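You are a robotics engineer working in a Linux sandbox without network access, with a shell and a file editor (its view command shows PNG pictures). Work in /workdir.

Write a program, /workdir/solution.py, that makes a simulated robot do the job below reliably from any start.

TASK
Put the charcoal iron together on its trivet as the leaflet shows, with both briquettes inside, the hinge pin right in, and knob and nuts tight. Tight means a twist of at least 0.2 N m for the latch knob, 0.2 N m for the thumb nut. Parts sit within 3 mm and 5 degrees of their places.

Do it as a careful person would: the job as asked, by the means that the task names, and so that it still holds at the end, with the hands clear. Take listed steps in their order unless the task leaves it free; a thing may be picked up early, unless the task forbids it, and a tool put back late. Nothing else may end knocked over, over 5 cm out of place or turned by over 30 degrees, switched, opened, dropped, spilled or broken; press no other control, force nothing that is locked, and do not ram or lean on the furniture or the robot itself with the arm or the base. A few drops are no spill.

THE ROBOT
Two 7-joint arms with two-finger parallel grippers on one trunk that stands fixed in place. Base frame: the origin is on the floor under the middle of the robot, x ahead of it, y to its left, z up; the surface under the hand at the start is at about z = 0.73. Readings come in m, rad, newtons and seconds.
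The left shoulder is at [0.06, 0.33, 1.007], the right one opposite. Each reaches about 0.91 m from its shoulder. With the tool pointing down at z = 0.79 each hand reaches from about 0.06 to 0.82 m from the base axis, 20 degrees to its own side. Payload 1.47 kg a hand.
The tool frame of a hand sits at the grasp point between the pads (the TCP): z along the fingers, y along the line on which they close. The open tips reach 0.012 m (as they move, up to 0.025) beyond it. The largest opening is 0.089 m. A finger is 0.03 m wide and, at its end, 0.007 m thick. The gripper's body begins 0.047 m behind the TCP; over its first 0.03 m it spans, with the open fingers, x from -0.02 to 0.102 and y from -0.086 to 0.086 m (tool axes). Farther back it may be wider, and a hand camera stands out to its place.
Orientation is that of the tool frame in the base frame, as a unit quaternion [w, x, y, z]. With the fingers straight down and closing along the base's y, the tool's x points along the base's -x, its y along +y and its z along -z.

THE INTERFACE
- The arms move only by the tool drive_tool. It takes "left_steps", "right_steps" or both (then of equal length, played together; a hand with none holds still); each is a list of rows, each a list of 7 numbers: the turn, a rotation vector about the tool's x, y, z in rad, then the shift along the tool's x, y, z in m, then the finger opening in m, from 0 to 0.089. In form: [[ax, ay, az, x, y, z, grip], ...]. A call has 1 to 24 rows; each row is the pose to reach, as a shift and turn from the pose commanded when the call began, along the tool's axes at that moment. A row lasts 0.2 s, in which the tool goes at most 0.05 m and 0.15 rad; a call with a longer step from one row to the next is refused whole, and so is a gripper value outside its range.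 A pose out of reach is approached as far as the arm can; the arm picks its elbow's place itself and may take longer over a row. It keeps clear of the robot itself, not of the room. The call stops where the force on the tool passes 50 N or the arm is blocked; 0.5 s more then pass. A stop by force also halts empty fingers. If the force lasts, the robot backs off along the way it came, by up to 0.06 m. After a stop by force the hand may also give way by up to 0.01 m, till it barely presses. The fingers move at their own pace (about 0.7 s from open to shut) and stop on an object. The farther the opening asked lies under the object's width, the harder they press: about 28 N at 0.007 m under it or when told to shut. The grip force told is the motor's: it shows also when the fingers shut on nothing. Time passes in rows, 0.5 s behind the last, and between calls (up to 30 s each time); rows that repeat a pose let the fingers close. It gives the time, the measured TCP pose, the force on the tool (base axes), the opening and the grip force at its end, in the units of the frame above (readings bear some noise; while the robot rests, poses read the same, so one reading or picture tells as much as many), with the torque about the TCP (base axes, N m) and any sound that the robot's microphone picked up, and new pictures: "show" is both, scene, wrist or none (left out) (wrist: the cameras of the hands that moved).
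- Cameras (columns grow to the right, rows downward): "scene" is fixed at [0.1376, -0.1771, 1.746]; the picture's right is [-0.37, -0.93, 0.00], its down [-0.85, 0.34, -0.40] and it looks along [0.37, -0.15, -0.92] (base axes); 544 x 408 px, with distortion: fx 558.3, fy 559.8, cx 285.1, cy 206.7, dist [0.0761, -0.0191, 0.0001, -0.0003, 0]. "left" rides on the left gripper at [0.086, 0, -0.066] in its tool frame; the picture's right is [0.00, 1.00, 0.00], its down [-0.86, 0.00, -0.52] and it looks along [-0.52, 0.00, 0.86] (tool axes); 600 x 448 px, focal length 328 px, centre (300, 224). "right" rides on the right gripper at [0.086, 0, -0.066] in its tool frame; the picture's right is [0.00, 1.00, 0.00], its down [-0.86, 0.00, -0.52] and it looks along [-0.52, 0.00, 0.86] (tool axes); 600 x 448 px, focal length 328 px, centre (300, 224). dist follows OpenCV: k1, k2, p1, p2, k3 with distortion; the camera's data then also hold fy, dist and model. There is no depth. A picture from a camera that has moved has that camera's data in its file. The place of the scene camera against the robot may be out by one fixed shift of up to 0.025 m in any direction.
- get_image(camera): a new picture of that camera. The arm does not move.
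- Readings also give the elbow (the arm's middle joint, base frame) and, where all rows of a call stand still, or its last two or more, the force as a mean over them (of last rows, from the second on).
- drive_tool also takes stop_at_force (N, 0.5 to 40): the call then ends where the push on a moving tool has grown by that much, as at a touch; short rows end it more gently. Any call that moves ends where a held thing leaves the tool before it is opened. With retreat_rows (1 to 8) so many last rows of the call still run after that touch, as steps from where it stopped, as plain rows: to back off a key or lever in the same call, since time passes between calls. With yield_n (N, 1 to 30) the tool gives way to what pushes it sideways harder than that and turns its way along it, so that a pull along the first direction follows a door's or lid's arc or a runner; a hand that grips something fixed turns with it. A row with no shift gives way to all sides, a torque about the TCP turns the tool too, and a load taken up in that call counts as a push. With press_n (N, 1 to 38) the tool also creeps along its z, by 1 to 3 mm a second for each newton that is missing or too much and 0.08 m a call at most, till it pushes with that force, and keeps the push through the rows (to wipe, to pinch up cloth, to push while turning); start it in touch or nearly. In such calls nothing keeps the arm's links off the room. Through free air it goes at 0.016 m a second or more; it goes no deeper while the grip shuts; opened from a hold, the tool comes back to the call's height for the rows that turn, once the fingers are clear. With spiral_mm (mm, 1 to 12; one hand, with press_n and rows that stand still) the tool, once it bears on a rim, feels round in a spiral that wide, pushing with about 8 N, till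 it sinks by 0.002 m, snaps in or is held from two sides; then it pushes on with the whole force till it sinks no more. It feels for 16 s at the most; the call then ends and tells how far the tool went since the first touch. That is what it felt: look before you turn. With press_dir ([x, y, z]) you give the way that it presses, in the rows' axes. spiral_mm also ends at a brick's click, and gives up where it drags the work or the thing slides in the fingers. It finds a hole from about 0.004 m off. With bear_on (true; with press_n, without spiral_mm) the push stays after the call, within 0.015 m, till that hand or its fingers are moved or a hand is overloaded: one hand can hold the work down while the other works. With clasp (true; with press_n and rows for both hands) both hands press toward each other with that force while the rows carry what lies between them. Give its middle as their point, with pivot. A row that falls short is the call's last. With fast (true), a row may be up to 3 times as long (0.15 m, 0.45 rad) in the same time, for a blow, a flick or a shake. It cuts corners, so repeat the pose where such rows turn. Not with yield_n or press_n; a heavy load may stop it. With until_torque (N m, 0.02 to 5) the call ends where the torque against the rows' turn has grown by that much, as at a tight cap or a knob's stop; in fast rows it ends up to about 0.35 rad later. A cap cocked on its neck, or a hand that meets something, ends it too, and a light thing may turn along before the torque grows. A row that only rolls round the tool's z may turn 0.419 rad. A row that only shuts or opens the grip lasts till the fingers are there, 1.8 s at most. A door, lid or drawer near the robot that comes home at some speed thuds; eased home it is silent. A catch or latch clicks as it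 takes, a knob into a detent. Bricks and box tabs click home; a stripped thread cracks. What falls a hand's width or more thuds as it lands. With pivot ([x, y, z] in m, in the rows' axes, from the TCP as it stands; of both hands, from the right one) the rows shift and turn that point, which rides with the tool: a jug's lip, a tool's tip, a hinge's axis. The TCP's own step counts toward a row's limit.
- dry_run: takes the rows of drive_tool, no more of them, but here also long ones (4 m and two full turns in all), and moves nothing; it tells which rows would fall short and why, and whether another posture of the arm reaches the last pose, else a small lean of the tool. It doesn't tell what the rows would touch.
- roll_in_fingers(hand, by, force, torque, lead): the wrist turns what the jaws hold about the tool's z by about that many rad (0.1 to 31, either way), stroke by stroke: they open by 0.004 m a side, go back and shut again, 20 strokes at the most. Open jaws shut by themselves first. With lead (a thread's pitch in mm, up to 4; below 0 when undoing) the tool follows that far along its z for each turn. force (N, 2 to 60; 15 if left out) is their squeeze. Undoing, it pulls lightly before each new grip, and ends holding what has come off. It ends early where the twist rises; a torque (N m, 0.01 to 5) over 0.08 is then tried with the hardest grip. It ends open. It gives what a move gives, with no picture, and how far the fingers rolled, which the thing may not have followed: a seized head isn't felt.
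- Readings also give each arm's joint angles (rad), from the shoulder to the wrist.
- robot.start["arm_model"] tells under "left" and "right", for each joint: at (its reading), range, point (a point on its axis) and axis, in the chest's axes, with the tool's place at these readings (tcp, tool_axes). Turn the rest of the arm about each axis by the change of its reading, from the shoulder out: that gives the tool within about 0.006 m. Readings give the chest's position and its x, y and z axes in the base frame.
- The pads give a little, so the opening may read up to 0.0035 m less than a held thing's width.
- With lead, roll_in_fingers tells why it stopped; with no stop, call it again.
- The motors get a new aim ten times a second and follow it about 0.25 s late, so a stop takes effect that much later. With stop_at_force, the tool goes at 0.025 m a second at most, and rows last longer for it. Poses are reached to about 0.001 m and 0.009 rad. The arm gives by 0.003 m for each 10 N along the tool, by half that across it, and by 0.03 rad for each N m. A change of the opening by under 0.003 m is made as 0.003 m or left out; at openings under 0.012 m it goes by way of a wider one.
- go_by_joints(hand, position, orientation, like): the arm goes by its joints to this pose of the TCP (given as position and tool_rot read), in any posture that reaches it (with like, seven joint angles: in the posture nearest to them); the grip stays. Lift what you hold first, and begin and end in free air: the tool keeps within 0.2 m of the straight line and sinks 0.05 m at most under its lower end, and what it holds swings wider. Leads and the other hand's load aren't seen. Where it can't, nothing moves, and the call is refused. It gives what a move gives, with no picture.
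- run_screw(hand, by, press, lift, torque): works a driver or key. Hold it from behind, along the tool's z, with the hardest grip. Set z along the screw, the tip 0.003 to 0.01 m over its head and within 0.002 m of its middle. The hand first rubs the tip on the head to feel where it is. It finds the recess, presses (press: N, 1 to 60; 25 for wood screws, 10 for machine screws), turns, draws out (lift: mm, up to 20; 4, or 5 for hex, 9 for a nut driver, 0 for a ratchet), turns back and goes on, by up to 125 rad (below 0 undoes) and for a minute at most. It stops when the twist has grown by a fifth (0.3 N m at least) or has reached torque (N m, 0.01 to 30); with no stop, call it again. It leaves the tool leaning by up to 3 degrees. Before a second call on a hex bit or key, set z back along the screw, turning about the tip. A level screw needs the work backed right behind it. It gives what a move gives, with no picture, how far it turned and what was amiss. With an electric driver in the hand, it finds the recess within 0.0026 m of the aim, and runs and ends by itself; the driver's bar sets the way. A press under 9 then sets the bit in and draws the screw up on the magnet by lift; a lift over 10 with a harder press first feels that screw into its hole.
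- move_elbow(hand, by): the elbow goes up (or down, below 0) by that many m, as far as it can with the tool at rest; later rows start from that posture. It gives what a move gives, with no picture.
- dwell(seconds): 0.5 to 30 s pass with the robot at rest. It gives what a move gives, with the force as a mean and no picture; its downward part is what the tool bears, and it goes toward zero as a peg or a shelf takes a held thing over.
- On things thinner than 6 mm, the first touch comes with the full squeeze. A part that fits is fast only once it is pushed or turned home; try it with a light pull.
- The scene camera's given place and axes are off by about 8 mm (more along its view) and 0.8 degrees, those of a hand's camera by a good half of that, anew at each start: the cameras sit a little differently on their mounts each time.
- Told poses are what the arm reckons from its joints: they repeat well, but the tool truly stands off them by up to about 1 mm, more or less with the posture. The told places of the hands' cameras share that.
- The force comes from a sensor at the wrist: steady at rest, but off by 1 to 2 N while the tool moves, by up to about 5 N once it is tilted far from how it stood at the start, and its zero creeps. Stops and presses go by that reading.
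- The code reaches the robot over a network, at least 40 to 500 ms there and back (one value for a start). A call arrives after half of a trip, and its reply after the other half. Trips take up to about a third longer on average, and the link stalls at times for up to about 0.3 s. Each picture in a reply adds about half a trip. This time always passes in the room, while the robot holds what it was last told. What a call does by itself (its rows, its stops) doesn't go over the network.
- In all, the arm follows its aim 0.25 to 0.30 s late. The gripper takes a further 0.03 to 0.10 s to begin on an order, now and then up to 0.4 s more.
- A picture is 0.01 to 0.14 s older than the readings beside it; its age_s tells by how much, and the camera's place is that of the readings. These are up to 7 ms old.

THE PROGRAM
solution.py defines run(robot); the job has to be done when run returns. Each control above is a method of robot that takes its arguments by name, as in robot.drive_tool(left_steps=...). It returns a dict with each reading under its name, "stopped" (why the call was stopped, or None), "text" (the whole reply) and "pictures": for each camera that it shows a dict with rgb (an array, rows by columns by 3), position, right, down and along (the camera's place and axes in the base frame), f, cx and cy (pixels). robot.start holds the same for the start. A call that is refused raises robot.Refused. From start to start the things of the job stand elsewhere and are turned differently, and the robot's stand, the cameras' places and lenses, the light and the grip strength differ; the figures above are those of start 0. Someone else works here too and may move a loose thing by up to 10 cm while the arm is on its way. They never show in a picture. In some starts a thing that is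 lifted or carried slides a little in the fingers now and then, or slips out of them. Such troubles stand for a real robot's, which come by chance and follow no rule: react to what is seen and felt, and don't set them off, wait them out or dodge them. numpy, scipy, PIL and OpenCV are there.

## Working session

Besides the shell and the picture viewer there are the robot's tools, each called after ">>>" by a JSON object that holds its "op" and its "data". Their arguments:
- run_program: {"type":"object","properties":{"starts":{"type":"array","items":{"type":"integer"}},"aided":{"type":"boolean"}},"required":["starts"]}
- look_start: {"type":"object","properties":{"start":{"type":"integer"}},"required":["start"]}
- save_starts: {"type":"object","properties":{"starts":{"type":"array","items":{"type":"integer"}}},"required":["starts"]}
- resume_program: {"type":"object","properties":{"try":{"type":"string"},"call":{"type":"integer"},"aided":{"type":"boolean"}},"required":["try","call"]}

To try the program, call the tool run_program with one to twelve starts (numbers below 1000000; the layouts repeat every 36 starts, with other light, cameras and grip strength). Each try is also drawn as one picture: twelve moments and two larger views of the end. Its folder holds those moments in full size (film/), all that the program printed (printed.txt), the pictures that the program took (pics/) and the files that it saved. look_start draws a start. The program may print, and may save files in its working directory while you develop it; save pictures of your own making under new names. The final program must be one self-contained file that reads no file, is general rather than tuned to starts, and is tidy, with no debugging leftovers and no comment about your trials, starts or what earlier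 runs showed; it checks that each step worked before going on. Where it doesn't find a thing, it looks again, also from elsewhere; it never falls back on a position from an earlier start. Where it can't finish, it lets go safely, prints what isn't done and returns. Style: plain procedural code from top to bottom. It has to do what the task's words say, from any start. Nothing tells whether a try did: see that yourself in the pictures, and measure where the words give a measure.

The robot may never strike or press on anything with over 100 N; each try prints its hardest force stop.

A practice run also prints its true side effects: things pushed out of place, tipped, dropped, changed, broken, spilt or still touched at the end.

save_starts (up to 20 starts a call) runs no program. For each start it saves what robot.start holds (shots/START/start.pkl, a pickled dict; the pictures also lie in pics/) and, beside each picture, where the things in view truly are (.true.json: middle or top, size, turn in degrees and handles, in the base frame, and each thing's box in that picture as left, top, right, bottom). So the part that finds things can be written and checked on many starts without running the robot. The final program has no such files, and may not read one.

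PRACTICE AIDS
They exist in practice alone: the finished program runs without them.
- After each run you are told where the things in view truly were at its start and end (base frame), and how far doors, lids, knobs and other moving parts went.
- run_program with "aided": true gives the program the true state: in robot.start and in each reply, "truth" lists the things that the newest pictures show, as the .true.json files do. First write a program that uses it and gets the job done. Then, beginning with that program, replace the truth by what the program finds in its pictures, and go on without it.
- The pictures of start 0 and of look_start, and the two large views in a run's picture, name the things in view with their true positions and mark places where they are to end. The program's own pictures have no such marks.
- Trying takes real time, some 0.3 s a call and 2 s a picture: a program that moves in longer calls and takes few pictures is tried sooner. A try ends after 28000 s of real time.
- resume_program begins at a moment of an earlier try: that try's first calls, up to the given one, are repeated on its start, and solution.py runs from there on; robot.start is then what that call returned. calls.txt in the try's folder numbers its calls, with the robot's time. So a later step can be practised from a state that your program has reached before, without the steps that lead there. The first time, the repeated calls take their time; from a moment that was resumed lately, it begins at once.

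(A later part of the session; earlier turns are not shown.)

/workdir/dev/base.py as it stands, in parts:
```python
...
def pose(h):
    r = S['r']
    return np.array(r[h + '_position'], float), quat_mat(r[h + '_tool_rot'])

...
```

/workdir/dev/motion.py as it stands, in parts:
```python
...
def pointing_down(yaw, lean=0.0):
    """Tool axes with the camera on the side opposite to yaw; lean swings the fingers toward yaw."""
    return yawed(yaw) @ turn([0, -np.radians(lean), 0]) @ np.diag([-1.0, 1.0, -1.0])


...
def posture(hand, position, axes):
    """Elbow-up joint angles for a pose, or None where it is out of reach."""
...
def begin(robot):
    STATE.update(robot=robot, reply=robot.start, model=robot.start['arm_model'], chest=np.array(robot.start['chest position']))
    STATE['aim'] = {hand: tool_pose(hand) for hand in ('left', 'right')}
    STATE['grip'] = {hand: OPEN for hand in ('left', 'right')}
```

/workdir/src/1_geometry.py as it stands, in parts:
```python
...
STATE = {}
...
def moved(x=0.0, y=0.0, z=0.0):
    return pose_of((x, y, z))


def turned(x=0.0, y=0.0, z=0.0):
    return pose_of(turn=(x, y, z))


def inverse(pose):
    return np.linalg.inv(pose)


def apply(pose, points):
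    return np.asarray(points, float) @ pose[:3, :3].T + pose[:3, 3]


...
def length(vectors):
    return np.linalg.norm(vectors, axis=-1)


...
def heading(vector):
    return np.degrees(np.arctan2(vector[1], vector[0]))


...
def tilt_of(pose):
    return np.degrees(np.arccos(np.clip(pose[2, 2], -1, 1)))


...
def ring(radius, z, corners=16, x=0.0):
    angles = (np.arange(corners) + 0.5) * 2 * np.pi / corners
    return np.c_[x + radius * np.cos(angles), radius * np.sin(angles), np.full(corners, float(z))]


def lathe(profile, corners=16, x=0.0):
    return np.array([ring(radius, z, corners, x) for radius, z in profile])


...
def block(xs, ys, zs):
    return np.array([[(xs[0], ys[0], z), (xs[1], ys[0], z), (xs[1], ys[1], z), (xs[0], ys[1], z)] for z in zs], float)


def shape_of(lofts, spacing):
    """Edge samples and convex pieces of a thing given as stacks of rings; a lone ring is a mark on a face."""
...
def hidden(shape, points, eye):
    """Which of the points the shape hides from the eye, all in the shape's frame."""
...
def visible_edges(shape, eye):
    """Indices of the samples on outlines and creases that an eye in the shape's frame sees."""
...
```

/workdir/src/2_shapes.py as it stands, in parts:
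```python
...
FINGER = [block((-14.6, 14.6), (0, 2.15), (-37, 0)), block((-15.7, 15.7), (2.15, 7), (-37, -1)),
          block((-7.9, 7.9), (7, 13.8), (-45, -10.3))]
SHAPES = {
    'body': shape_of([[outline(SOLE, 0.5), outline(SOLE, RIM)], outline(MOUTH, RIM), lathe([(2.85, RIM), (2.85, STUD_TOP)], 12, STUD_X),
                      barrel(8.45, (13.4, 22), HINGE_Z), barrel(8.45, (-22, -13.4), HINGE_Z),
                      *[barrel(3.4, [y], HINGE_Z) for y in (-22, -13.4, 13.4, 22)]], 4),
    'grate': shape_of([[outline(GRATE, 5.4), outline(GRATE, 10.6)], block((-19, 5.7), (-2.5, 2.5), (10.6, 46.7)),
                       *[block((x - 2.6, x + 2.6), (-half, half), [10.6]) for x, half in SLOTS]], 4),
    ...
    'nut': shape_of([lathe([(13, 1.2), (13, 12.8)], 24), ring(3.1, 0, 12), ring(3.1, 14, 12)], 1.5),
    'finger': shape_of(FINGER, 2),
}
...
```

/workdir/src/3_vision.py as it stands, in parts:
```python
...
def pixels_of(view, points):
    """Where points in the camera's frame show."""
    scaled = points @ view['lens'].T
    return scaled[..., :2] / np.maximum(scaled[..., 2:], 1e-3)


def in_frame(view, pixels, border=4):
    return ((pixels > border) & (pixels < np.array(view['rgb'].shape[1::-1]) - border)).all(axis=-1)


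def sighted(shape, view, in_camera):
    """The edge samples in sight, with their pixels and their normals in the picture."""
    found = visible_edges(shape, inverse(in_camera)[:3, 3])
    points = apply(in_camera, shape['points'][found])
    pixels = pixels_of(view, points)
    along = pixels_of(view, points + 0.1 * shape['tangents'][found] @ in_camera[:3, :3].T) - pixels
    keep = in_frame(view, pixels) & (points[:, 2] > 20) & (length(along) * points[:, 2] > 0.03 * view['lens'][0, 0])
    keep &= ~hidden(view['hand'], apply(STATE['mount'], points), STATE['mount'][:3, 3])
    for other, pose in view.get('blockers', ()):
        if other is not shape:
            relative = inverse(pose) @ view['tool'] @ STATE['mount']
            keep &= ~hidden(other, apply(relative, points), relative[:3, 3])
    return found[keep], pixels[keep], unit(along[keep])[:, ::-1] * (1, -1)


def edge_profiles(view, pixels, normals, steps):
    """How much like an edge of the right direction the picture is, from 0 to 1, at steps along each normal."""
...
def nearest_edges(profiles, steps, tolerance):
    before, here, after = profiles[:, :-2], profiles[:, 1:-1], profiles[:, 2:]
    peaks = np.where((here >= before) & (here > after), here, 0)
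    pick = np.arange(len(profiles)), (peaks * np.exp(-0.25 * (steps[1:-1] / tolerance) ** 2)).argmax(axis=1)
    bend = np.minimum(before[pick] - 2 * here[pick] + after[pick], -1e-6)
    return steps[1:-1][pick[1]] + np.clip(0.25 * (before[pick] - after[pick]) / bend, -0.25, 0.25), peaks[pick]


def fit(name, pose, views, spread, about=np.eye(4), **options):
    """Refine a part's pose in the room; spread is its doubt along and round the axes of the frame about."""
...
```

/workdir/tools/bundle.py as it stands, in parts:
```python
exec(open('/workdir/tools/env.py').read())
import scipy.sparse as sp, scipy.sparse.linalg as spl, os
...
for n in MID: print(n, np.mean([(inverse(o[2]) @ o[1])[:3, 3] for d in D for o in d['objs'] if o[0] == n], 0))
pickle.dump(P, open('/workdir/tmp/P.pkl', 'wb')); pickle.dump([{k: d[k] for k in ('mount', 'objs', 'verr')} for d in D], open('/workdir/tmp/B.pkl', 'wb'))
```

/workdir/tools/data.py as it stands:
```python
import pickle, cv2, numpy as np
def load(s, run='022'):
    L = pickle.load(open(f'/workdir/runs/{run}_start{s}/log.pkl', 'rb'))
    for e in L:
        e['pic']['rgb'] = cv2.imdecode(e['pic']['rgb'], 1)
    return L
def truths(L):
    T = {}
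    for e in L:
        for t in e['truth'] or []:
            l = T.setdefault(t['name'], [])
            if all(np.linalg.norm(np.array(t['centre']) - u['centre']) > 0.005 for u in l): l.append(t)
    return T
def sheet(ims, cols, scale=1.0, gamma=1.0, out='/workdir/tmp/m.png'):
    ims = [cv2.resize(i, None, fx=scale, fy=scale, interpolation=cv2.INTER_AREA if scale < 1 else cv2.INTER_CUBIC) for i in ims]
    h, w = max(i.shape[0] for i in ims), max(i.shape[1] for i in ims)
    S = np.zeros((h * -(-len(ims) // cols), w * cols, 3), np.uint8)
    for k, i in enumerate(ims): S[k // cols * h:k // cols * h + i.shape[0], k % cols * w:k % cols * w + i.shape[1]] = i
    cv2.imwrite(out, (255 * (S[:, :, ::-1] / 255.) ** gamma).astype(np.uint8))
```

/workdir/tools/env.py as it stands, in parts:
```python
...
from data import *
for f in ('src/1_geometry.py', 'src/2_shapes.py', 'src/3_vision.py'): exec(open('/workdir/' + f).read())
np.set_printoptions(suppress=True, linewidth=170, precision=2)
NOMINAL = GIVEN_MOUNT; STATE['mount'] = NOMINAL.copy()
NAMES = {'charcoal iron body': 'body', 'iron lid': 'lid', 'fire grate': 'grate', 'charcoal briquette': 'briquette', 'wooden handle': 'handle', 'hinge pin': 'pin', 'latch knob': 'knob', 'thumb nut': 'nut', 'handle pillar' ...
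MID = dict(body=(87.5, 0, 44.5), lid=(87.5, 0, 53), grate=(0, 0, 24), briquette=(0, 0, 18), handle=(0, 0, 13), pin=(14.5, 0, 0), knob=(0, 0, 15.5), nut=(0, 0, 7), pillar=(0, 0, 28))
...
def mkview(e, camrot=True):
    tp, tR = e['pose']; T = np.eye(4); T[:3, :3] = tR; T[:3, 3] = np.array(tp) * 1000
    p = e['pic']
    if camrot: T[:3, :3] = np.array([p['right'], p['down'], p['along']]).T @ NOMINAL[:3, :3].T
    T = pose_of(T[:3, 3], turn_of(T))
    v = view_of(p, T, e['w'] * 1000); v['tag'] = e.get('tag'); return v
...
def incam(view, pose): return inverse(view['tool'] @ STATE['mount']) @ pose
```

View /workdir/tmp/m.png

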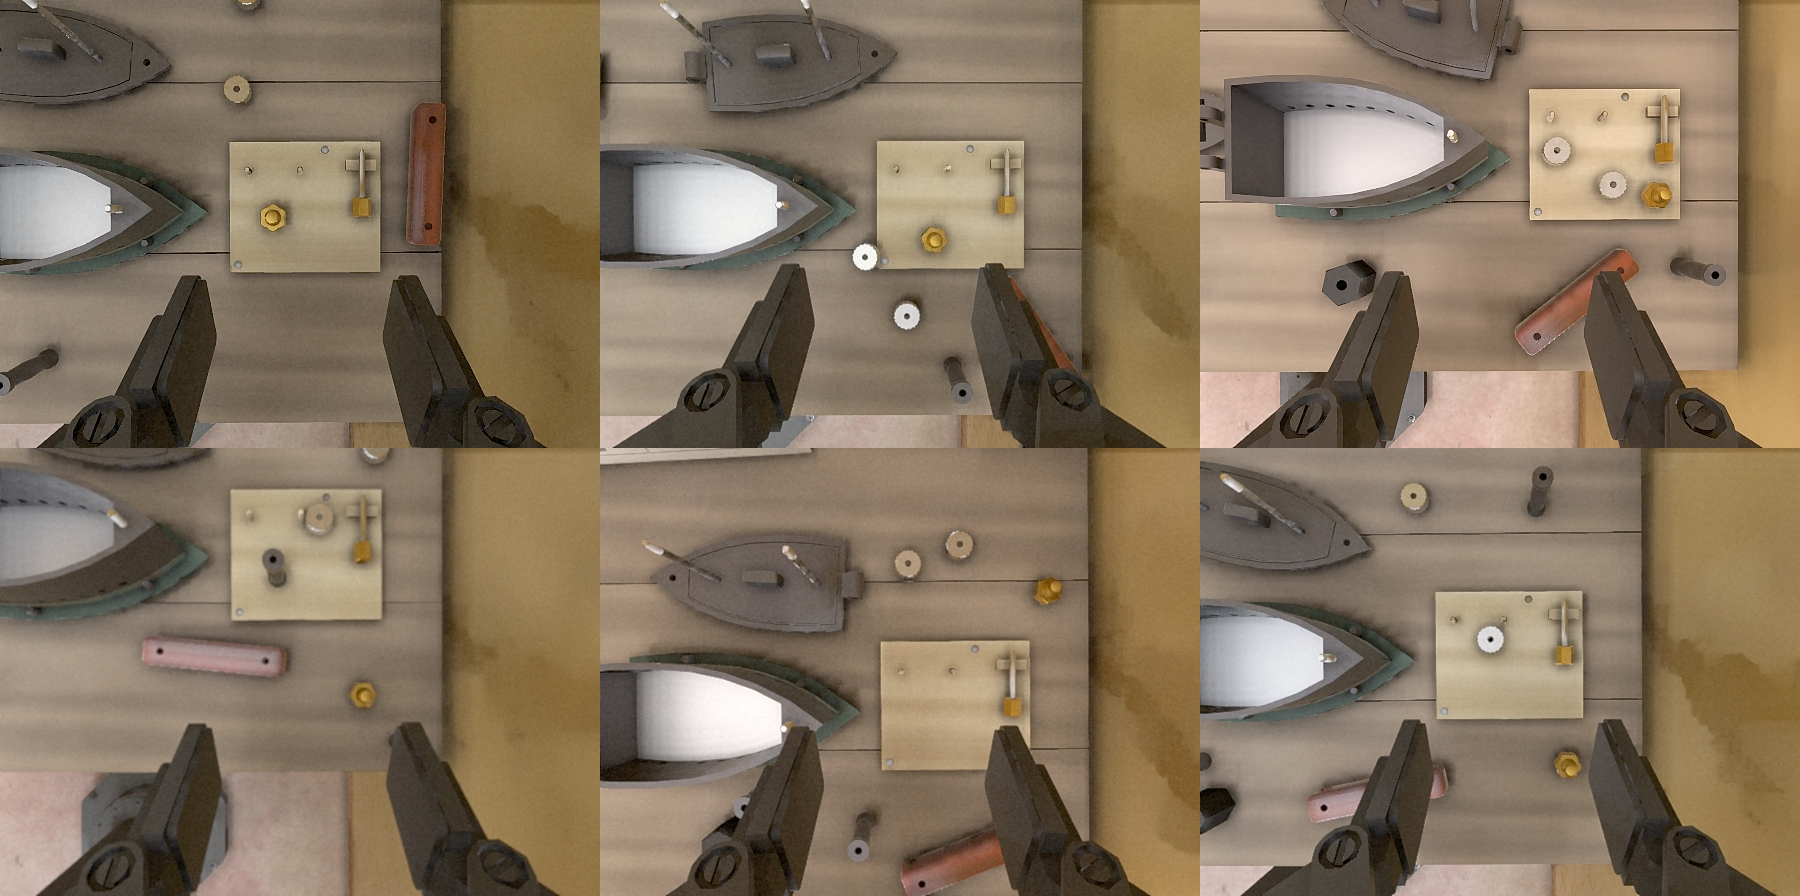

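```bash
cd /workdir
cat > src/4_search.py <<'E'


# ------------------------------------------------------------------ searching the table

def level_edges(view):
    """Each pixel's edge as if it lay level: its strength times its doubled direction in the room; and where the hand isn't."""
    xx, xy, yy = view['tensor'].transpose(2, 0, 1)
    major = (xx + yy + np.hypot(xx - yy, 2 * xy)) / 2
    strength = np.sqrt(np.maximum(major - 3 * (xx + yy - major), 0))
    angle = np.arctan2(2 * xy, xx - yy) / 2
    rows, columns = np.indices(angle.shape)
    lines = np.dstack([np.cos(angle), np.sin(angle), -columns * np.cos(angle) - rows * np.sin(angle)])
    normals = lines @ view['lens'] @ (view['tool'] @ STATE['mount'])[:2, :3].T
    doubled = 2 * np.arctan2(normals[..., 1], normals[..., 0])
    strength = strength ** 2 / (strength ** 2 + 3 * strength + 6)
    clear = np.ones(angle.shape, np.float32)
    for corners in view['hand']['corners']:
        pixels = pixels_of(view, apply(inverse(STATE['mount']), corners))
        cv2.fillConvexPoly(clear, cv2.convexHull(np.clip(pixels, -5000, 5000).astype(np.int32)), 0)
    clear = cv2.erode(clear, np.ones((9, 9), np.uint8))
    return np.dstack([strength * np.cos(doubled) * clear, strength * np.sin(doubled) * clear, clear]).astype(np.float32)


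def edge_volume(views, low, high, cell):
    """A grid over the table whose levels hold the edges on which the views agree."""
    cameras = [view['lens'] @ inverse(view['tool'] @ STATE['mount'])[:3] for view in views]
    edges = [cv2.GaussianBlur(level_edges(view), (0, 0), 0.5 * cell) for view in views]
    return dict(cameras=cameras, edges=edges, low=np.array(low, float), cell=cell, levels={},
                size=tuple(int(n) for n in (np.array(high) - low) / cell))


def volume_level(volume, z):
    if z not in volume['levels']:
        plane = np.array([[volume['cell'], 0, volume['low'][0]], [0, volume['cell'], volume['low'][1]], [0, 0, z], [0, 0, 1]])
        total = sum(cv2.warpPerspective(edges, camera @ plane, volume['size'], flags=cv2.INTER_LINEAR | cv2.WARP_INVERSE_MAP)
                    for camera, edges in zip(volume['cameras'], volume['edges']))
        volume['levels'][z] = [np.pad(total[..., k] / (total[..., 2] + 0.5), 100) for k in (0, 1)]
    return volume['levels'][z]


def template_of(shape, pose):
    """The nearly level edges that show from above, with their doubled directions, weighted by how often they show."""
    weights = np.zeros(len(shape['points']))
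    for eye in apply(inverse(pose) @ moved(*pose[:3, 3]), np.vstack([ring(130, 300, 6), [0, 0, 300]])):
        weights[visible_edges(shape, eye)] += 1
    tangents = shape['tangents'] @ pose[:3, :3].T
    keep = np.random.default_rng(0).permutation(np.flatnonzero((weights > 1) & (abs(tangents[:, 2]) < 0.75)))[:110]
    return apply(pose, shape['points'][keep]), 2 * heading(tangents[keep].T) + 180, weights[keep] / weights[keep].sum()


def likely_poses(volume, name, rests, count):
    """The places where the volume looks most like the part; a rest is a pose at the origin and the turns to try of it."""
    width, height = volume['size']
    best, which, tried = np.zeros((height, width), np.float32), np.zeros((height, width), int), []
    for rest, turns in rests:
        points, doubled, weights = template_of(SHAPES[name], rest)
        for turn in turns:
            score = np.zeros_like(best)
            cells = np.rint(apply(turned(z=turn), points)[:, :2] / volume['cell']).astype(int) + 100
            for (i, j), z, angle, weight in zip(cells, 4 * np.rint(points[:, 2] / 4), np.radians(doubled + 2 * turn), weights):
                for part, share in zip(volume_level(volume, z), (np.cos(angle), np.sin(angle))):
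                    cv2.scaleAdd(part[j:j + height, i:i + width], weight * share, score, score)
            which[score > best] = len(tried)
            best = np.maximum(best, score)
            tried.append(turned(z=turn) @ rest)
    found = []
    for _ in range(count):
        j, i = np.unravel_index(best.argmax(), best.shape)
        found.append((best[j, i], moved(*(volume['low'] + volume['cell'] * np.array([i, j]))) @ tried[which[j, i]]))
        cv2.circle(best, (int(i), int(j)), int(12 / volume['cell']), 0, -1)
    return found
E
cat > tmp/t.py <<'E'
exec(open('/workdir/tools/env.py').read()); exec(open('/workdir/src/4_search.py').read())
B=pickle.load(open('tmp/B.pkl','rb'))
def cen(n,z): 
    c=SHAPES[n]['points'].mean(0); return moved(-c[0],-c[1],z)
for s in map(int,sys.argv[1:]):
    L=load(s); T=truths(L); STATE['mount']=B[s]['mount']; V=[mkview(e,0) for e in L[:12]]
    t0=time.time()
    fine=edge_volume(V,(200,-720),(860,200),1.5); coarse=edge_volume(V,(200,-720),(860,200),3.0)
    for n,vol,zs,turns in (('body',coarse,[747],range(0,360,4)),('lid',coarse,[730],range(0,360,4)),('grate',coarse,[730],range(0,360,4)),('handle',coarse,[730],range(0,180,4)),
        ('briquette',fine,[730,738],range(0,60,10)),('pillar',fine,[730,738],[0]),('nut',fine,[730,738],[0]),('knob',fine,[730,738],range(0,60,12)),('pin',fine,[746],range(0,360,6))):
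        t1=time.time()
        F=likely_poses(vol,n,[(cen(n,z),turns) for z in zs],5)
        tr=[np.array(t['centre'])*1000 for k,ts in T.items() if NAMES.get(k)==n for t in ts]
        out=[]
        for sc,p in F:
            vs=[v for v in V if in_frame(v,pixels_of(v,apply(incam(v,p),MID[n])),10)]
            if not vs: continue
            q,b=fit(n,p,vs,[1.5,1.5,2,1,1,3]); b=np.concatenate(b)
            d=min(length(apply(q,MID[n])-c) for c in tr)
            out.append(f"{'*' if d<4 else ' '}{sc:.2f}/{b.mean() if len(b) else 0:.2f}")
        print(s,n.ljust(10),' '.join(out),f'{time.time()-t1:.1f}s')
E
python3 tmp/t.py 0 4 6
```

```text
0 body       *0.22/0.56  0.15/0.19  0.14/0.25  0.13/0.15  0.12/0.18 0.9s
0 lid        *0.22/0.44  0.15/0.16  0.15/0.18  0.14/0.21  0.14/0.13 0.9s
0 grate      *0.40/0.63  0.30/0.40  0.27/0.41  0.22/0.30  0.22/0.46 0.9s
0 handle     *0.28/0.52  0.21/0.38  0.19/0.33  0.18/0.34  0.18/0.33 0.5s
0 briquette  *0.34/0.60 *0.33/0.57  0.19/0.22  0.14/0.13  0.13/0.12 0.5s
0 pillar     *0.37/0.53 *0.37/0.49  0.33/0.30  0.31/0.31  0.25/0.15 0.5s
0 nut         0.55/0.45 *0.47/0.62 *0.45/0.59  0.40/0.37  0.33/0.48 0.4s
0 knob       *0.37/0.41  0.34/0.23  0.27/0.25  0.27/0.21  0.26/0.28 0.5s
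0 pin        *0.39/0.45  0.32/0.45  0.31/0.32  0.31/0.40  0.30/0.37 0.9s
4 body       *0.27/0.67  0.19/0.24  0.17/0.20  0.17/0.26  0.16/0.23 0.9s
4 lid        *0.25/0.52  0.21/0.18  0.20/0.22  0.18/0.19  0.18/0.17 0.8s
4 grate      *0.46/0.67  0.36/0.43  0.32/0.41  0.27/0.35  0.27/0.47 0.8s
4 handle     *0.43/0.68  0.30/0.44  0.29/0.45  0.24/0.38  0.22/0.39 0.5s
4 briquette  *0.45/0.69 *0.39/0.68  0.24/0.25  0.18/0.11  0.14/0.18 0.5s
4 pillar     *0.49/0.66 *0.45/0.63  0.33/0.33  0.33/0.40  0.31/0.22 0.5s
4 nut         0.53/0.50 *0.48/0.58 *0.48/0.61  0.41/0.37  0.37/0.29 0.4s
4 knob       *0.39/0.50  0.35/0.27  0.29/0.21  0.24/0.27  0.23/0.27 0.5s
4 pin        *0.49/0.56  0.38/0.47  0.37/0.47  0.37/0.44  0.37/0.46 1.0s
6 body       *0.25/0.66  0.17/0.26  0.16/0.26  0.15/0.19  0.15/0.22 1.0s
6 lid        *0.25/0.53  0.21/0.25  0.19/0.18  0.17/0.30  0.17/0.13 0.8s
6 grate      *0.42/0.69  0.34/0.44  0.31/0.42  0.26/0.33  0.22/0.31 0.8s
6 handle     *0.37/0.65  0.26/0.46  0.25/0.42  0.22/0.34  0.22/0.36 0.5s
6 briquette  *0.40/0.63 *0.37/0.62  0.21/0.24  0.15/0.14  0.14/0.19 0.6s
6 pillar     *0.44/0.66 *0.44/0.64  0.37/0.38  0.36/0.35  0.23/0.16 0.5s
6 nut         0.59/0.50  0.41/0.46 *0.39/0.49  0.35/0.50  0.33/0.27 0.4s
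6 knob       *0.38/0.56  0.34/0.27  0.28/0.29  0.27/0.33  0.26/0.29 0.5s
6 pin        *0.46/0.57  0.37/0.46  0.35/0.50  0.33/0.35  0.33/0.41 1.0s
```

```bash
cd /workdir && cat > tmp/t.py <<'E'
exec(open('/workdir/tools/env.py').read()); exec(open('/workdir/src/4_search.py').read())
B=pickle.load(open('tmp/B.pkl','rb'))
ims=[]
for s,idx in ((0,(1,2)),(9,(1,))):
    L=load(s); STATE['mount']=B[s]['mount']
    body=[o[1] for o in B[s]['objs'] if o[0]=='body'][0]; print(body[:3,3])
    es=[L[i] for i in idx]+[e for e in L if e['tag']=='hinge pin']+[L[13]]*(s==9)
    for e in es:
        v=mkview(e,0); c=v['lens']@inverse(v['tool']@STATE['mount'])[:3]
        x0,y0=body[0,3]-100,body[1,3]-460
        P=np.array([[0.4,0,x0],[0,0.4,y0],[0,0,737.3],[0,0,1]])
        im=cv2.warpPerspective(v['rgb'],c@P,(500,600),flags=cv2.INTER_CUBIC|cv2.WARP_INVERSE_MAP)
        for k in range(0,600,50): im[k,::6]=255; im[::6,min(k,499)]=255
        ims.append(im); print((v['tool']@STATE['mount'])[:3,3]-[x0,y0,737.3])
sheet(ims,3,1.0,0.7)
E
python3 tmp/t.py
```

```text
[ 460.14 -204.52  746.29]
[141.59 206.13 331.03]
[281.68 206.47 330.83]
[125.79 180.72 215.56]
[ 510.7  -205.29  745.9 ]
[ 89.22 207.06 337.95]
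[125.77 183.82 223.27]
[101.28 284.46 263.96]
```

View /workdir/tmp/m.png

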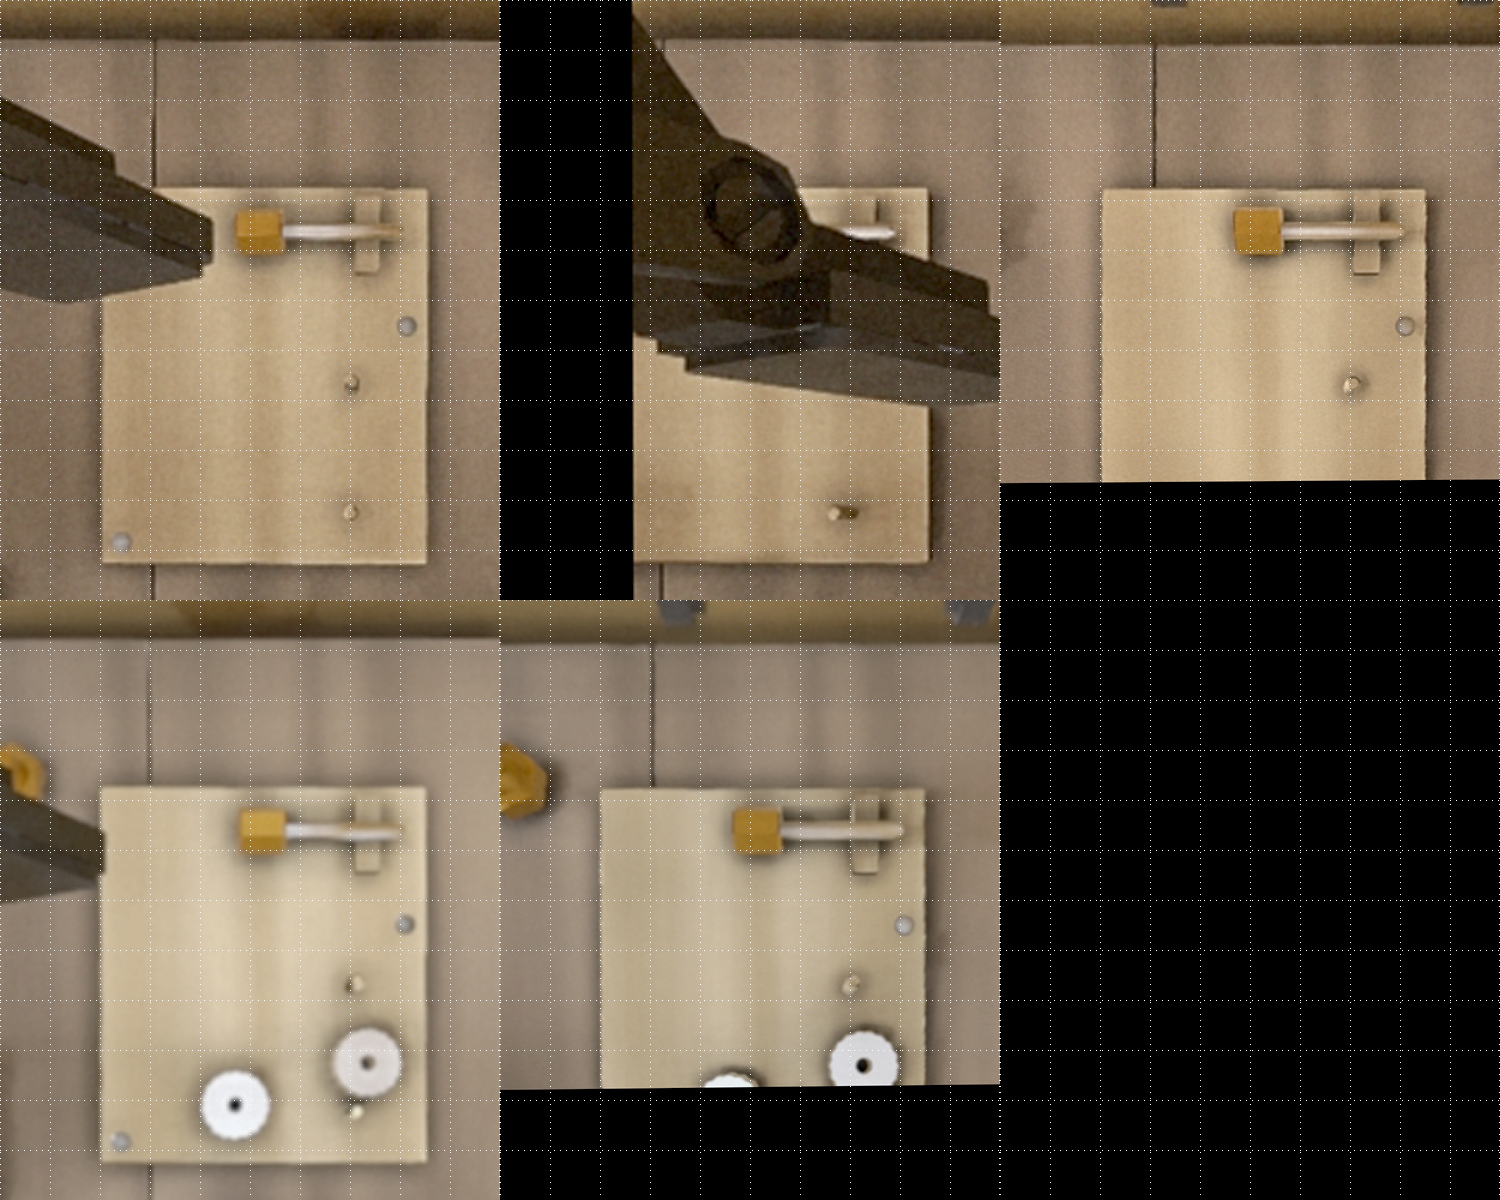

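```bash
cd /workdir && python3 - <<'E'
s=open('src/2_shapes.py').read()
s=s.replace("""    'finger': shape_of(FINGER, 2),""","""    'board': shape_of([block((-65, 65), (-75, 75), (0, 8)), block((35.8, 45.8), (-71.4, -41), (8, 13)),
                       *[lathe([(2.3, 8), (2.3, 22)], 8, 34.5) + (0, y, 0) for y in (3.5, 55)],
                       *[ring(3.5, 8, 8, x) + (0, y, 0) for x, y in ((-57.4, 66.6), (56.6, -20.2))]], 3),
    'finger': shape_of(FINGER, 2),""")
open('src/2_shapes.py','w').write(s)
E
cat > tmp/t.py <<'E'
exec(open('/workdir/tools/env.py').read()); exec(open('/workdir/src/4_search.py').read())
B=pickle.load(open('tmp/B.pkl','rb'))
MID['board']=(0,0,8)
def cen(n,z): 
    c=SHAPES[n]['points'].mean(0); return moved(-c[0],-c[1],z)
SW=dict(nut=ring(8,7,8),knob=ring(7,10,8),pin=apply(turned(y=90),ring(3,-9,8)),pillar=ring(3,28,8),briquette=ring(11,18,8),handle=np.c_[np.linspace(-40,40,8),np.zeros(8),np.full(8,13)],
  lid=ring(20,8,8,60),grate=ring(8,8,8),body=ring(20,8,8,60),board=ring(40,8,8))
R=[]
for s in range(12):
    L=load(s); T=truths(L); STATE['mount']=B[s]['mount']; V=[mkview(e,0) for e in L[:12]]
    tab=np.median(np.vstack([v['rgb'][:280:4,::4].reshape(-1,3) for v in V]),axis=0)
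    fine=edge_volume(V,(200,-720),(860,200),1.5); coarse=edge_volume(V,(200,-720),(860,200),3.0)
    for n,vol,zs,turns in (('body',coarse,[747],range(0,360,4)),('lid',coarse,[730],range(0,360,4)),('grate',coarse,[730],range(0,360,4)),('handle',coarse,[730],range(0,180,4)),('board',coarse,[730],range(0,360,3)),
        ('briquette',fine,[730,738],range(0,60,10)),('pillar',fine,[730,738],[0]),('nut',fine,[730,738],[0]),('knob',fine,[730,738],range(0,60,12)),('pin',fine,[746],range(0,360,6))):
        F=likely_poses(vol,n,[(cen(n,z),turns) for z in zs],8)
        tr=[np.array(t['centre'])*1000 for k,ts in T.items() if NAMES.get(k)==n for t in ts] or [np.array(T['charcoal iron body'][0]['centre'])*1000+(6,-222,-54)]
        for sc,p in F:
            vs=[v for v in V if in_frame(v,pixels_of(v,apply(incam(v,p),MID[n])),10)]
            if not vs: continue
            q,b=fit(n,p,vs,[1.5,1.5,2,1,1,3])
            tot=np.zeros(len(SHAPES[n]['points'])); cnt=tot.copy(); col=[]
            for v in vs:
                f,px,nn=sighted(SHAPES[n],v,incam(v,q))
                if not len(f): continue
                steps=np.arange(-8,9)/2
                off,w=nearest_edges(edge_profiles(v,px,nn,steps),steps,1.0)
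                tot[f]+=w*np.exp(-(off/1.0)**2); cnt[f]+=1
                pts=apply(incam(v,q),SW[n]); px=pixels_of(v,pts); ok=in_frame(v,px)&~hidden(v['hand'],apply(STATE['mount'],pts),STATE['mount'][:3,3])
                col+=[v['rgb'][int(y),int(x)] for x,y in px[ok]]
            if not len(col) or not cnt.any(): continue
            m=(tot/np.maximum(cnt,1))[cnt>0]; c=cnt[cnt>0]; o=np.argsort(m); low=o[:np.searchsorted(np.cumsum(c[o]),c.sum()/2)+1]
            lc=np.log((np.array(col)+5.)/(tab+5))
            d=min(length(apply(q,MID[n])-c_) for c_ in tr)
            R.append((s,n,d<4,sc,tot.sum()/cnt.sum(),(m[low]*c[low]).sum()/c[low].sum(),np.median(lc[:,1]),np.median(lc[:,0]-lc[:,1]),np.median(lc[:,1]-lc[:,2]),*apply(q,MID[n]),tilt_of(q),d))
pickle.dump(R,open('tmp/R.pkl','wb'))
for n in SW:
    t=np.array([r[3:9] for r in R if r[1]==n and r[2]]); f=np.array([r[3:9] for r in R if r[1]==n and not r[2] and r[-1]>30])
    print(n.ljust(9),len(t),'min',t.min(0),'max',t.max(0)[3:],'| false max',f.max(0)[:3])
for r in sorted([r for r in R if r[1] in('nut','pin','pillar','handle') and not r[2] and r[5]>0.22],key=lambda r:(r[1],-r[5]))[:40]: print(r[:2],np.array(r[3:]))
E
time python3 tmp/t.py
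```

```text
nut       23 min [ 0.34  0.38  0.25  0.04 -0.15 -0.2 ] max [ 0.73 -0.    0.04] | false max [0.62 0.49 0.33]
knob      12 min [ 0.36  0.37  0.13 -0.47  0.23  0.97] max [-0.27  0.29  1.43] | false max [0.4  0.31 0.13]
pin       12 min [ 0.39  0.4   0.21 -0.32  0.22  1.02] max [-0.14  0.28  1.31] | false max [0.39 0.52 0.24]
pillar    24 min [ 0.31  0.46  0.27 -1.07 -0.04 -0.08] max [-0.66  0.03  0.04] | false max [0.47 0.36 0.18]
briquette 24 min [ 0.3   0.5   0.39 -0.82 -0.12 -0.18] max [-0.53 -0.09 -0.13] | false max [0.24 0.24 0.1 ]
handle    12 min [ 0.25  0.43  0.24 -0.74  0.07 -0.19] max [0.1  0.55 0.27] | false max [0.24 0.39 0.13]
lid       12 min [ 0.17  0.37  0.21 -0.68 -0.08 -0.15] max [-0.45 -0.03 -0.06] | false max [0.21 0.25 0.05]
grate     12 min [ 0.32  0.49  0.34 -0.68 -0.09 -0.19] max [-0.51 -0.06 -0.13] | false max [0.25 0.28 0.05]
body      12 min [ 0.2   0.44  0.33  0.39 -0.14 -0.21] max [ 0.54 -0.11 -0.16] | false max [0.2  0.3  0.03]
board     24 min [ 0.32  0.46  0.13  0.25 -0.05  0.05] max [ 0.46 -0.03  0.08] | false max [0.31 0.48 0.12]
(7, 'nut') [  0.62   0.48   0.33   0.14   0.16   0.79 615.96  86.37 741.62   1.94 603.45]
(7, 'nut') [  0.58   0.48   0.32   0.08   0.19   0.88 616.08 147.24 740.98   1.79 664.15]
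(6, 'nut') [  0.59   0.45   0.3    0.01   0.2    0.91 515.49 136.96 742.2    1.61 578.56]
(10, 'nut') [  0.62   0.44   0.29   0.28   0.12   0.74 464.85  85.62 742.21   3.14 570.55]
(5, 'nut') [  0.53   0.49   0.29   0.12   0.16   0.83 665.23 185.79 741.91   3.96 608.55]
(1, 'nut') [  0.52   0.46   0.27   0.14   0.15   0.78 564.82 183.83 744.84   5.46 586.52]
(6, 'nut') [   0.41    0.42    0.26   -0.27    0.21    0.99  406.34 -537.14  748.54    1.76   60.43]
(10, 'nut') [  0.59   0.43   0.26   0.13   0.19   0.83 464.79 145.61 742.28   2.58 628.92]
(8, 'nut') [  0.35   0.45   0.26   0.16   0.15   0.8  565.55 193.53 743.89   6.09 631.92]
(4, 'nut') [  0.53   0.45   0.25  -0.1    0.13   0.84 565.12 183.5  744.44   3.85 570.86]
(0, 'nut') [  0.55   0.4    0.24   0.05   0.2    0.89 514.6  135.64 742.48   1.23 610.7 ]
(6, 'nut') [  0.35   0.44   0.23   0.15   0.13   0.9  515.04 195.97 741.63   3.08 636.81]
(0, 'nut') [  0.33   0.43   0.23   0.08   0.11   0.83 515.31 196.91 739.89   2.96 671.2 ]
(11, 'nut') [  0.52   0.44   0.23   0.17   0.11   0.76 666.19 185.83 740.89   3.21 663.15]
(8, 'nut') [  0.55   0.42   0.22   0.21   0.18   0.85 565.99 134.06 743.01   0.66 573.4 ]
(2, 'nut') [   0.47    0.38    0.22   -0.3     0.23    1.13  402.88 -523.03  740.89    2.18  148.69]
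(6, 'pin') [  0.35   0.46   0.24  -0.72  -0.06  -0.13 448.36 -22.68 751.33   0.5  548.71]
(7, 'pin') [  0.36   0.52   0.24  -1.31  -0.02  -0.   594.85 -64.4  740.09   0.19 555.68]
real	1m59.363s
user	3m14.453s
sys	0m1.628s
```

```bash
cd /workdir && cat > tmp/t.py <<'E'
import pickle
exec(open('/workdir/dev/motion.py').read())
st=pickle.load(open('shots/0/start.pkl','rb'))
class R: start=st
begin(R)
m=st['arm_model']['right']
for k in m: print(k,np.round(np.array(m[k]),3).tolist())
print([k for k in st])
for lean in (-31,0,10,20,30):
    out=[]
    for z in (760,800,850,900,950,1000):
        ok=[r for r in range(100,900,10) if posture('right',np.array([60+r,-330,z])/1000,pointing_down(180,-lean)) is not None]
        out.append((z,min(ok),max(ok)))
    print('lean',-lean,out)
E
python3 tmp/t.py; tail -5 runs/020_start0/calls.txt | cut -c1-400; grep -i -h "left\b.*tool\|slip" runs/020_start0/printed.txt | head -3 | cut -c1-400; cat runs/022_start1/printed.txt | tail -5 | cut -c1-300; cat dev/dbg.py; cat dev/a5.py | head -70
```

```text
at [-0.905, -0.916, 0.345, 2.583, 0.273, 1.45, 2.417]
range [[-3.054, 3.054], [-2.025, 2.059], [-3.054, 3.054], [-0.052, 3.159], [-3.054, 3.054], [-1.658, 3.107], [-3.054, 3.054]]
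point [[0.06, -0.33, 0.0], [0.06, -0.33, 0.0], [-0.084, -0.147, 0.178], [-0.051, -0.16, 0.218], [0.224, -0.375, 0.25], [0.224, -0.375, 0.25], [0.281, -0.426, 0.153]]
axis [[0.0, 0.0, 1.0], [0.787, 0.617, 0.0], [-0.49, 0.624, 0.609], [0.613, 0.743, -0.268], [0.744, -0.657, -0.121], [0.662, 0.749, -0.0], [-0.0, -0.0, -1.0]]
342 615.4 s drive_tool
343 616.7 s drive_tool
344 618.0 s drive_tool
345 619.4 s drive_tool
346 619.6 s get_image

import pickle
H = 'right'
def say(tag, hand=None):
    hand = hand or H
    r = STATE['reply']; p, R = tool_pose(hand)
    extra = [l for l in r['text'].split('\n') if not l.startswith(('time', 'left', 'right', 'chest', 'pictures', 'truth'))]
    print('%-14s t%.0f' % (tag, r['time']), (p * 1000).round(1), 'yaw %.1f' % wrap(yaw_of(R)), 'F', r[hand + '_contact_force'], 'T', r[hand + '_ft_torque'], 'w', r[hand + '_grip_width'], r[hand + '_gripper_force'], ' | '.join(extra)[:400])

def snap(name, cam=None):
    cam = cam or H
    r = STATE['robot'].get_image(camera=cam)
    pic = r['pictures'][cam]
    pickle.dump({'pic': pic, 'pose': tool_pose(cam) if cam != 'scene' else None, 'truth': r.get('truth'), 'w': opening(H)}, open(name + '.pkl', 'wb'))
    cv2.imwrite(name + '.png', pic['rgb'][:, :, ::-1])
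    note(r)

TRUTH = {}
def note(r):
    names = {}
    for t in r.get('truth') or []:
        names.setdefault(t['name'], []).append(t)
    TRUTH.update(names)

def tell(*names):
    for n in names:
        for t in TRUTH.get(n, []): print('    true', n, t['centre'], t['yaw'], t['tilt'], t['foot_top_z'])

def dbg_begin(robot):
    if 'arm_model' not in robot.start:
        robot.start['arm_model'] = pickle.load(open('/workdir/shots/0/start.pkl', 'rb'))['arm_model']
    begin(robot); note(robot.start)
    for h in ('left', 'right'):
        if robot.start[h + '_gripper_force'] > 5: STATE['grip'][h] = 0.0
        else: STATE['grip'][h] = min(OPEN, robot.start[h + '_grip_width'])
def run(robot):
    dbg_begin(robot)
    shift(H, [-0.02, 0, 0])
    k = np.array([0.579, -0.607, 0.7345])
    over(k, pointing_down(260), 0.97)
    set_grip(H, 0.045); move(H, k + UP * 0.06, stop_at_force=5); snap('k_see')
    pick(k, 260, 0.024, z=0.85); snap('k_held'); tell('latch knob')
    R = pointing_down(90)
    seat = body(172, 0, 77) + UP * (0.0045 + finger_reach(0.024)) + [0, 0.0005, 0]
    over(seat, R, 0.97)
    move(H, seat + UP * 0.02); snap('k_over'); tell('latch knob', 'charcoal iron body')
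    move(H, seat, step=0.0007, stop_at_force=3); say('touch'); print(seat); snap('k_touch'); tell('latch knob')
    still(3, press_n=8, spiral_mm=3); say('spiral'); snap('k_sp'); tell('latch knob'); snap('k_scene', 'scene')Traceback (most recent call last):
    return bound(*args, **kwds)
numpy._core._exceptions._UFuncOutputCastingError: Cannot cast ufunc 'multiply' output from dtype('float64') to dtype('bool') with casting rule 'same_kind'

During handling of the above exception, another exception occurred:

Traceback (most recent call last):
  File "/workdir/tmp/t.py", line 7, in <module>
    for k in m: print(k,np.round(np.array(m[k]),3).tolist())
                        ~~~~~~~~^^^^^^^^^^^^^^^^^^
numpy._core._exceptions._UFuncOutputCastingError: Cannot cast ufunc 'multiply' output from dtype('float64') to dtype('bool') with casting rule 'same_kind'
```

```bash
cd /workdir && sed -i 's/^for k in m: .*/print({k:m[k] for k in m if k not in ("at","range","point","axis")})/' tmp/t.py && python3 tmp/t.py; grep -h "|" runs/020_start0/printed.txt | head -5 | cut -c1-500; grep -rh -o "stopped[^|]*" runs/0[012]*/printed.txt | sed 's/[0-9.]\+/N/g' | sort | uniq -c | sort -rn | head -12 | cut -c1-250; cat dev/a8.py dev/a10.py
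```

```text
{'slides': [False, False, False, False, False, False, False], 'tcp': [0.2814, -0.4257, 0.0035], 'tool_axes': [[-1.0, -0.0004, 0.0001], [-0.0004, 1.0, -0.0003], [-0.0001, -0.0003, -1.0]]}
['stopped', 'text', 'time', 'left_position', 'left_tool_rot', 'left_contact_force', 'left_ft_torque', 'left_grip_width', 'left_gripper_force', 'left_joint angles', 'left_elbow', 'right_position', 'right_tool_rot', 'right_contact_force', 'right_ft_torque', 'right_grip_width', 'right_gripper_force', 'right_joint angles', 'right_elbow', 'chest position', 'chest axes', 'pictures', 'arm_model']
lean 31 [(760, 110, 580), (800, 100, 580), (850, 100, 580), (900, 100, 570), (950, 100, 550), (1000, 100, 540)]
lean 0 [(760, 240, 720), (800, 240, 720), (850, 220, 710), (900, 170, 710), (950, 100, 690), (1000, 100, 670)]
lean -10 [(760, 290, 760), (800, 280, 760), (850, 270, 760), (900, 230, 750), (950, 100, 740), (1000, 100, 720)]
lean -20 [(760, 320, 800), (800, 320, 800), (850, 320, 800), (900, 290, 790), (950, 230, 780), (1000, 110, 770)]
lean -30 [(760, 340, 830), (800, 350, 830), (850, 360, 830), (900, 340, 830), (950, 310, 820), (1000, 170, 810)]
roll           t602 [ 521.8 -328.   860.8] yaw -142.4 F [-0.4, -0.3, -0.1] T [0.05, -0.05, -0.01] w 0.0 21.0 fingers rolled: 0.0 | strokes: 0 | stopped: the jaws are shut, and hold nothing
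     18 stopped in row N (right hand): the force on the tool changed by as much as was asked; the commanded pose now lies on the row's line, as far along as the tool got
      6 stopped in row N (right hand): it sank and bears again, or is held from two sides; the commanded pose is now the measured one
      2 stopped: the jaws are shut, and hold nothing
      1 stopped: the twist at the wrist rose to the torque asked for
      1 stopped: the grip shut on nothing
      1 stopped: the force on the tool changed by as much as was asked; the commanded pose is now the measured one 
      1 stopped': None, 'time': N, 'left_position': [N, N, N], 'left_tool_rot': [N, N, N, N], 'left_contact_force': [N, -N, N], 'left_ft_torque': [N, N, N], 'left_grip_width': N, 'left_gripper_force': N, 'left_joint angles': [N, -N, -N, N, -N, N, -N]
      1 stopped': None, 'time': N, 'fingers rolled': N, 'strokes': N}
      1 stopped': 'the jaws are shut, and hold nothing', 'time': N, 'fingers rolled': N, 'strokes': N}
      1 stopped': 'the grip shut on nothing', 'time': N, 'fingers rolled': N, 'strokes': N}
      1 stopped': 'the force on the tool changed by as much as was asked; the commanded pose is now the measured one', 'time': N, 'fingers rolled': N, 'strokes': N}
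      1 stopped in row N (right hand): the torque grew by the amount asked; the commanded pose is now the measured one
def run(robot):
    dbg_begin(robot)
    BODY[:] += [0.001, 0.0013, 0]
    tip = np.array([0.314, -0.524, 0.737])
    set_grip(H, 0.046); over(tip, pointing_down(111), 0.99); move(H, tip + UP * 0.085); snap('h_see')
    pick(tip, 111, 0.028, slack=0.016, z=0.82); snap('h_held'); tell('wooden handle')
    R = pointing_down(90)
    contact = body(76, 0, 172) + UP * (0.007 + finger_reach(0.028))
    over(contact, R, 0.99); snap('h_high')
    move(H, contact + UP * 0.006); snap('h_over'); tell('wooden handle', 'iron lid')
    ok = probe(contact, R, depth=0.005, tries=25)
    snap('h_in'); tell('wooden handle')
    if not ok: return
    shift(H, -UP * 0.045, step=0.002, stop_at_force=5); say('down'); snap('h_down'); tell('wooden handle', 'iron lid')
    set_grip(H, 0.044); shift(H, UP * 0.06); snap('h_end'); tell('wooden handle')
    tip = np.array([0.607, -0.467, 0.733])
    set_grip(H, 0.044); over(tip, pointing_down(270), 0.99); move(H, tip + UP * 0.075); snap('n_see')
    pick(tip, 270, 0.0266, slack=0.016, z=0.82); snap('n_held'); tell('thumb nut')
    R = pointing_down(180)
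    contact = body(26, 0, 172) + UP * (0.003 + finger_reach(0.0266))
    over(contact, R, 0.99); snap('n_high')
    move(H, contact + UP * 0.006); snap('n_over'); tell('thumb nut')
    move(H, contact - UP * 0.008, step=0.0005, stop_at_force=2); say('touch'); print(contact); snap('n_touch'); tell('thumb nut')
    still(3, press_n=5, spiral_mm=2); say('spiral'); snap('n_sp'); tell('thumb nut', 'wooden handle')
def run(robot):
    dbg_begin(robot)
    BODY[:] += [0.001, 0.0013, 0]
    tip = np.array([0.314, -0.524, 0.737])
    set_grip(H, 0.046); over(tip, pointing_down(111), 0.99); move(H, tip + UP * 0.085); snap('h_see')
    pick(tip, 111, 0.028, slack=0.016, z=0.82); snap('h_held'); tell('wooden handle')
    R = pointing_down(90)
    contact = body(76, 0, 172) + UP * (0.007 + finger_reach(0.028))
    over(contact, R, 0.99); snap('h_high')
    move(H, contact + UP * 0.006); snap('h_over'); tell('wooden handle', 'iron lid')
    ok = probe(contact, R, depth=0.005, tries=25)
    snap('h_in'); tell('wooden handle')
    if not ok: return
    shift(H, -UP * 0.045, step=0.002, stop_at_force=5); say('down'); snap('h_down'); tell('wooden handle', 'iron lid')
    set_grip(H, 0.044); shift(H, UP * 0.06); snap('h_end'); tell('wooden handle')
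    tip = np.array([0.607, -0.467, 0.733])
    set_grip(H, 0.044); over(tip, pointing_down(270), 0.99); move(H, tip + UP * 0.075); snap('n_see')
    pick(tip, 270, 0.0266, slack=0.016, z=0.82); snap('n_held'); tell('thumb nut')
    R = pointing_down(180)
    contact = body(26, 0, 172) + UP * (0.003 + finger_reach(0.0266))
    over(contact, R, 0.99); snap('n_high')
    move(H, contact + UP * 0.006); snap('n_over'); tell('thumb nut')
    move(H, contact - UP * 0.008, step=0.0005, stop_at_force=2); say('touch'); print(contact); snap('n_touch'); tell('thumb nut')
    for k in range(4):
        r = call('roll_in_fingers', hand='right', by=20, lead=1.0, force=15, torque=0.3)
        say('roll'); snap('r%d' % k); tell('thumb nut', 'charcoal iron body')
        track(H, *tool_pose(H)); STATE['grip'][H] = opening(H)
        if r['stopped']: break
    set_grip(H, 0)
    for k in range(12):
        r = drive(H, rolls(STATE['aim'][H], 1.0) * 3)
        print(k, 'yaw %.1f' % yaw_of(tool_pose(H)[1]), r['right_ft_torque'], force(H), opening(H), r['right_gripper_force'])
        if abs(r['right_ft_torque'][2]) > 0.42: break
    snap('tight'); tell('thumb nut', 'charcoal iron body')
```

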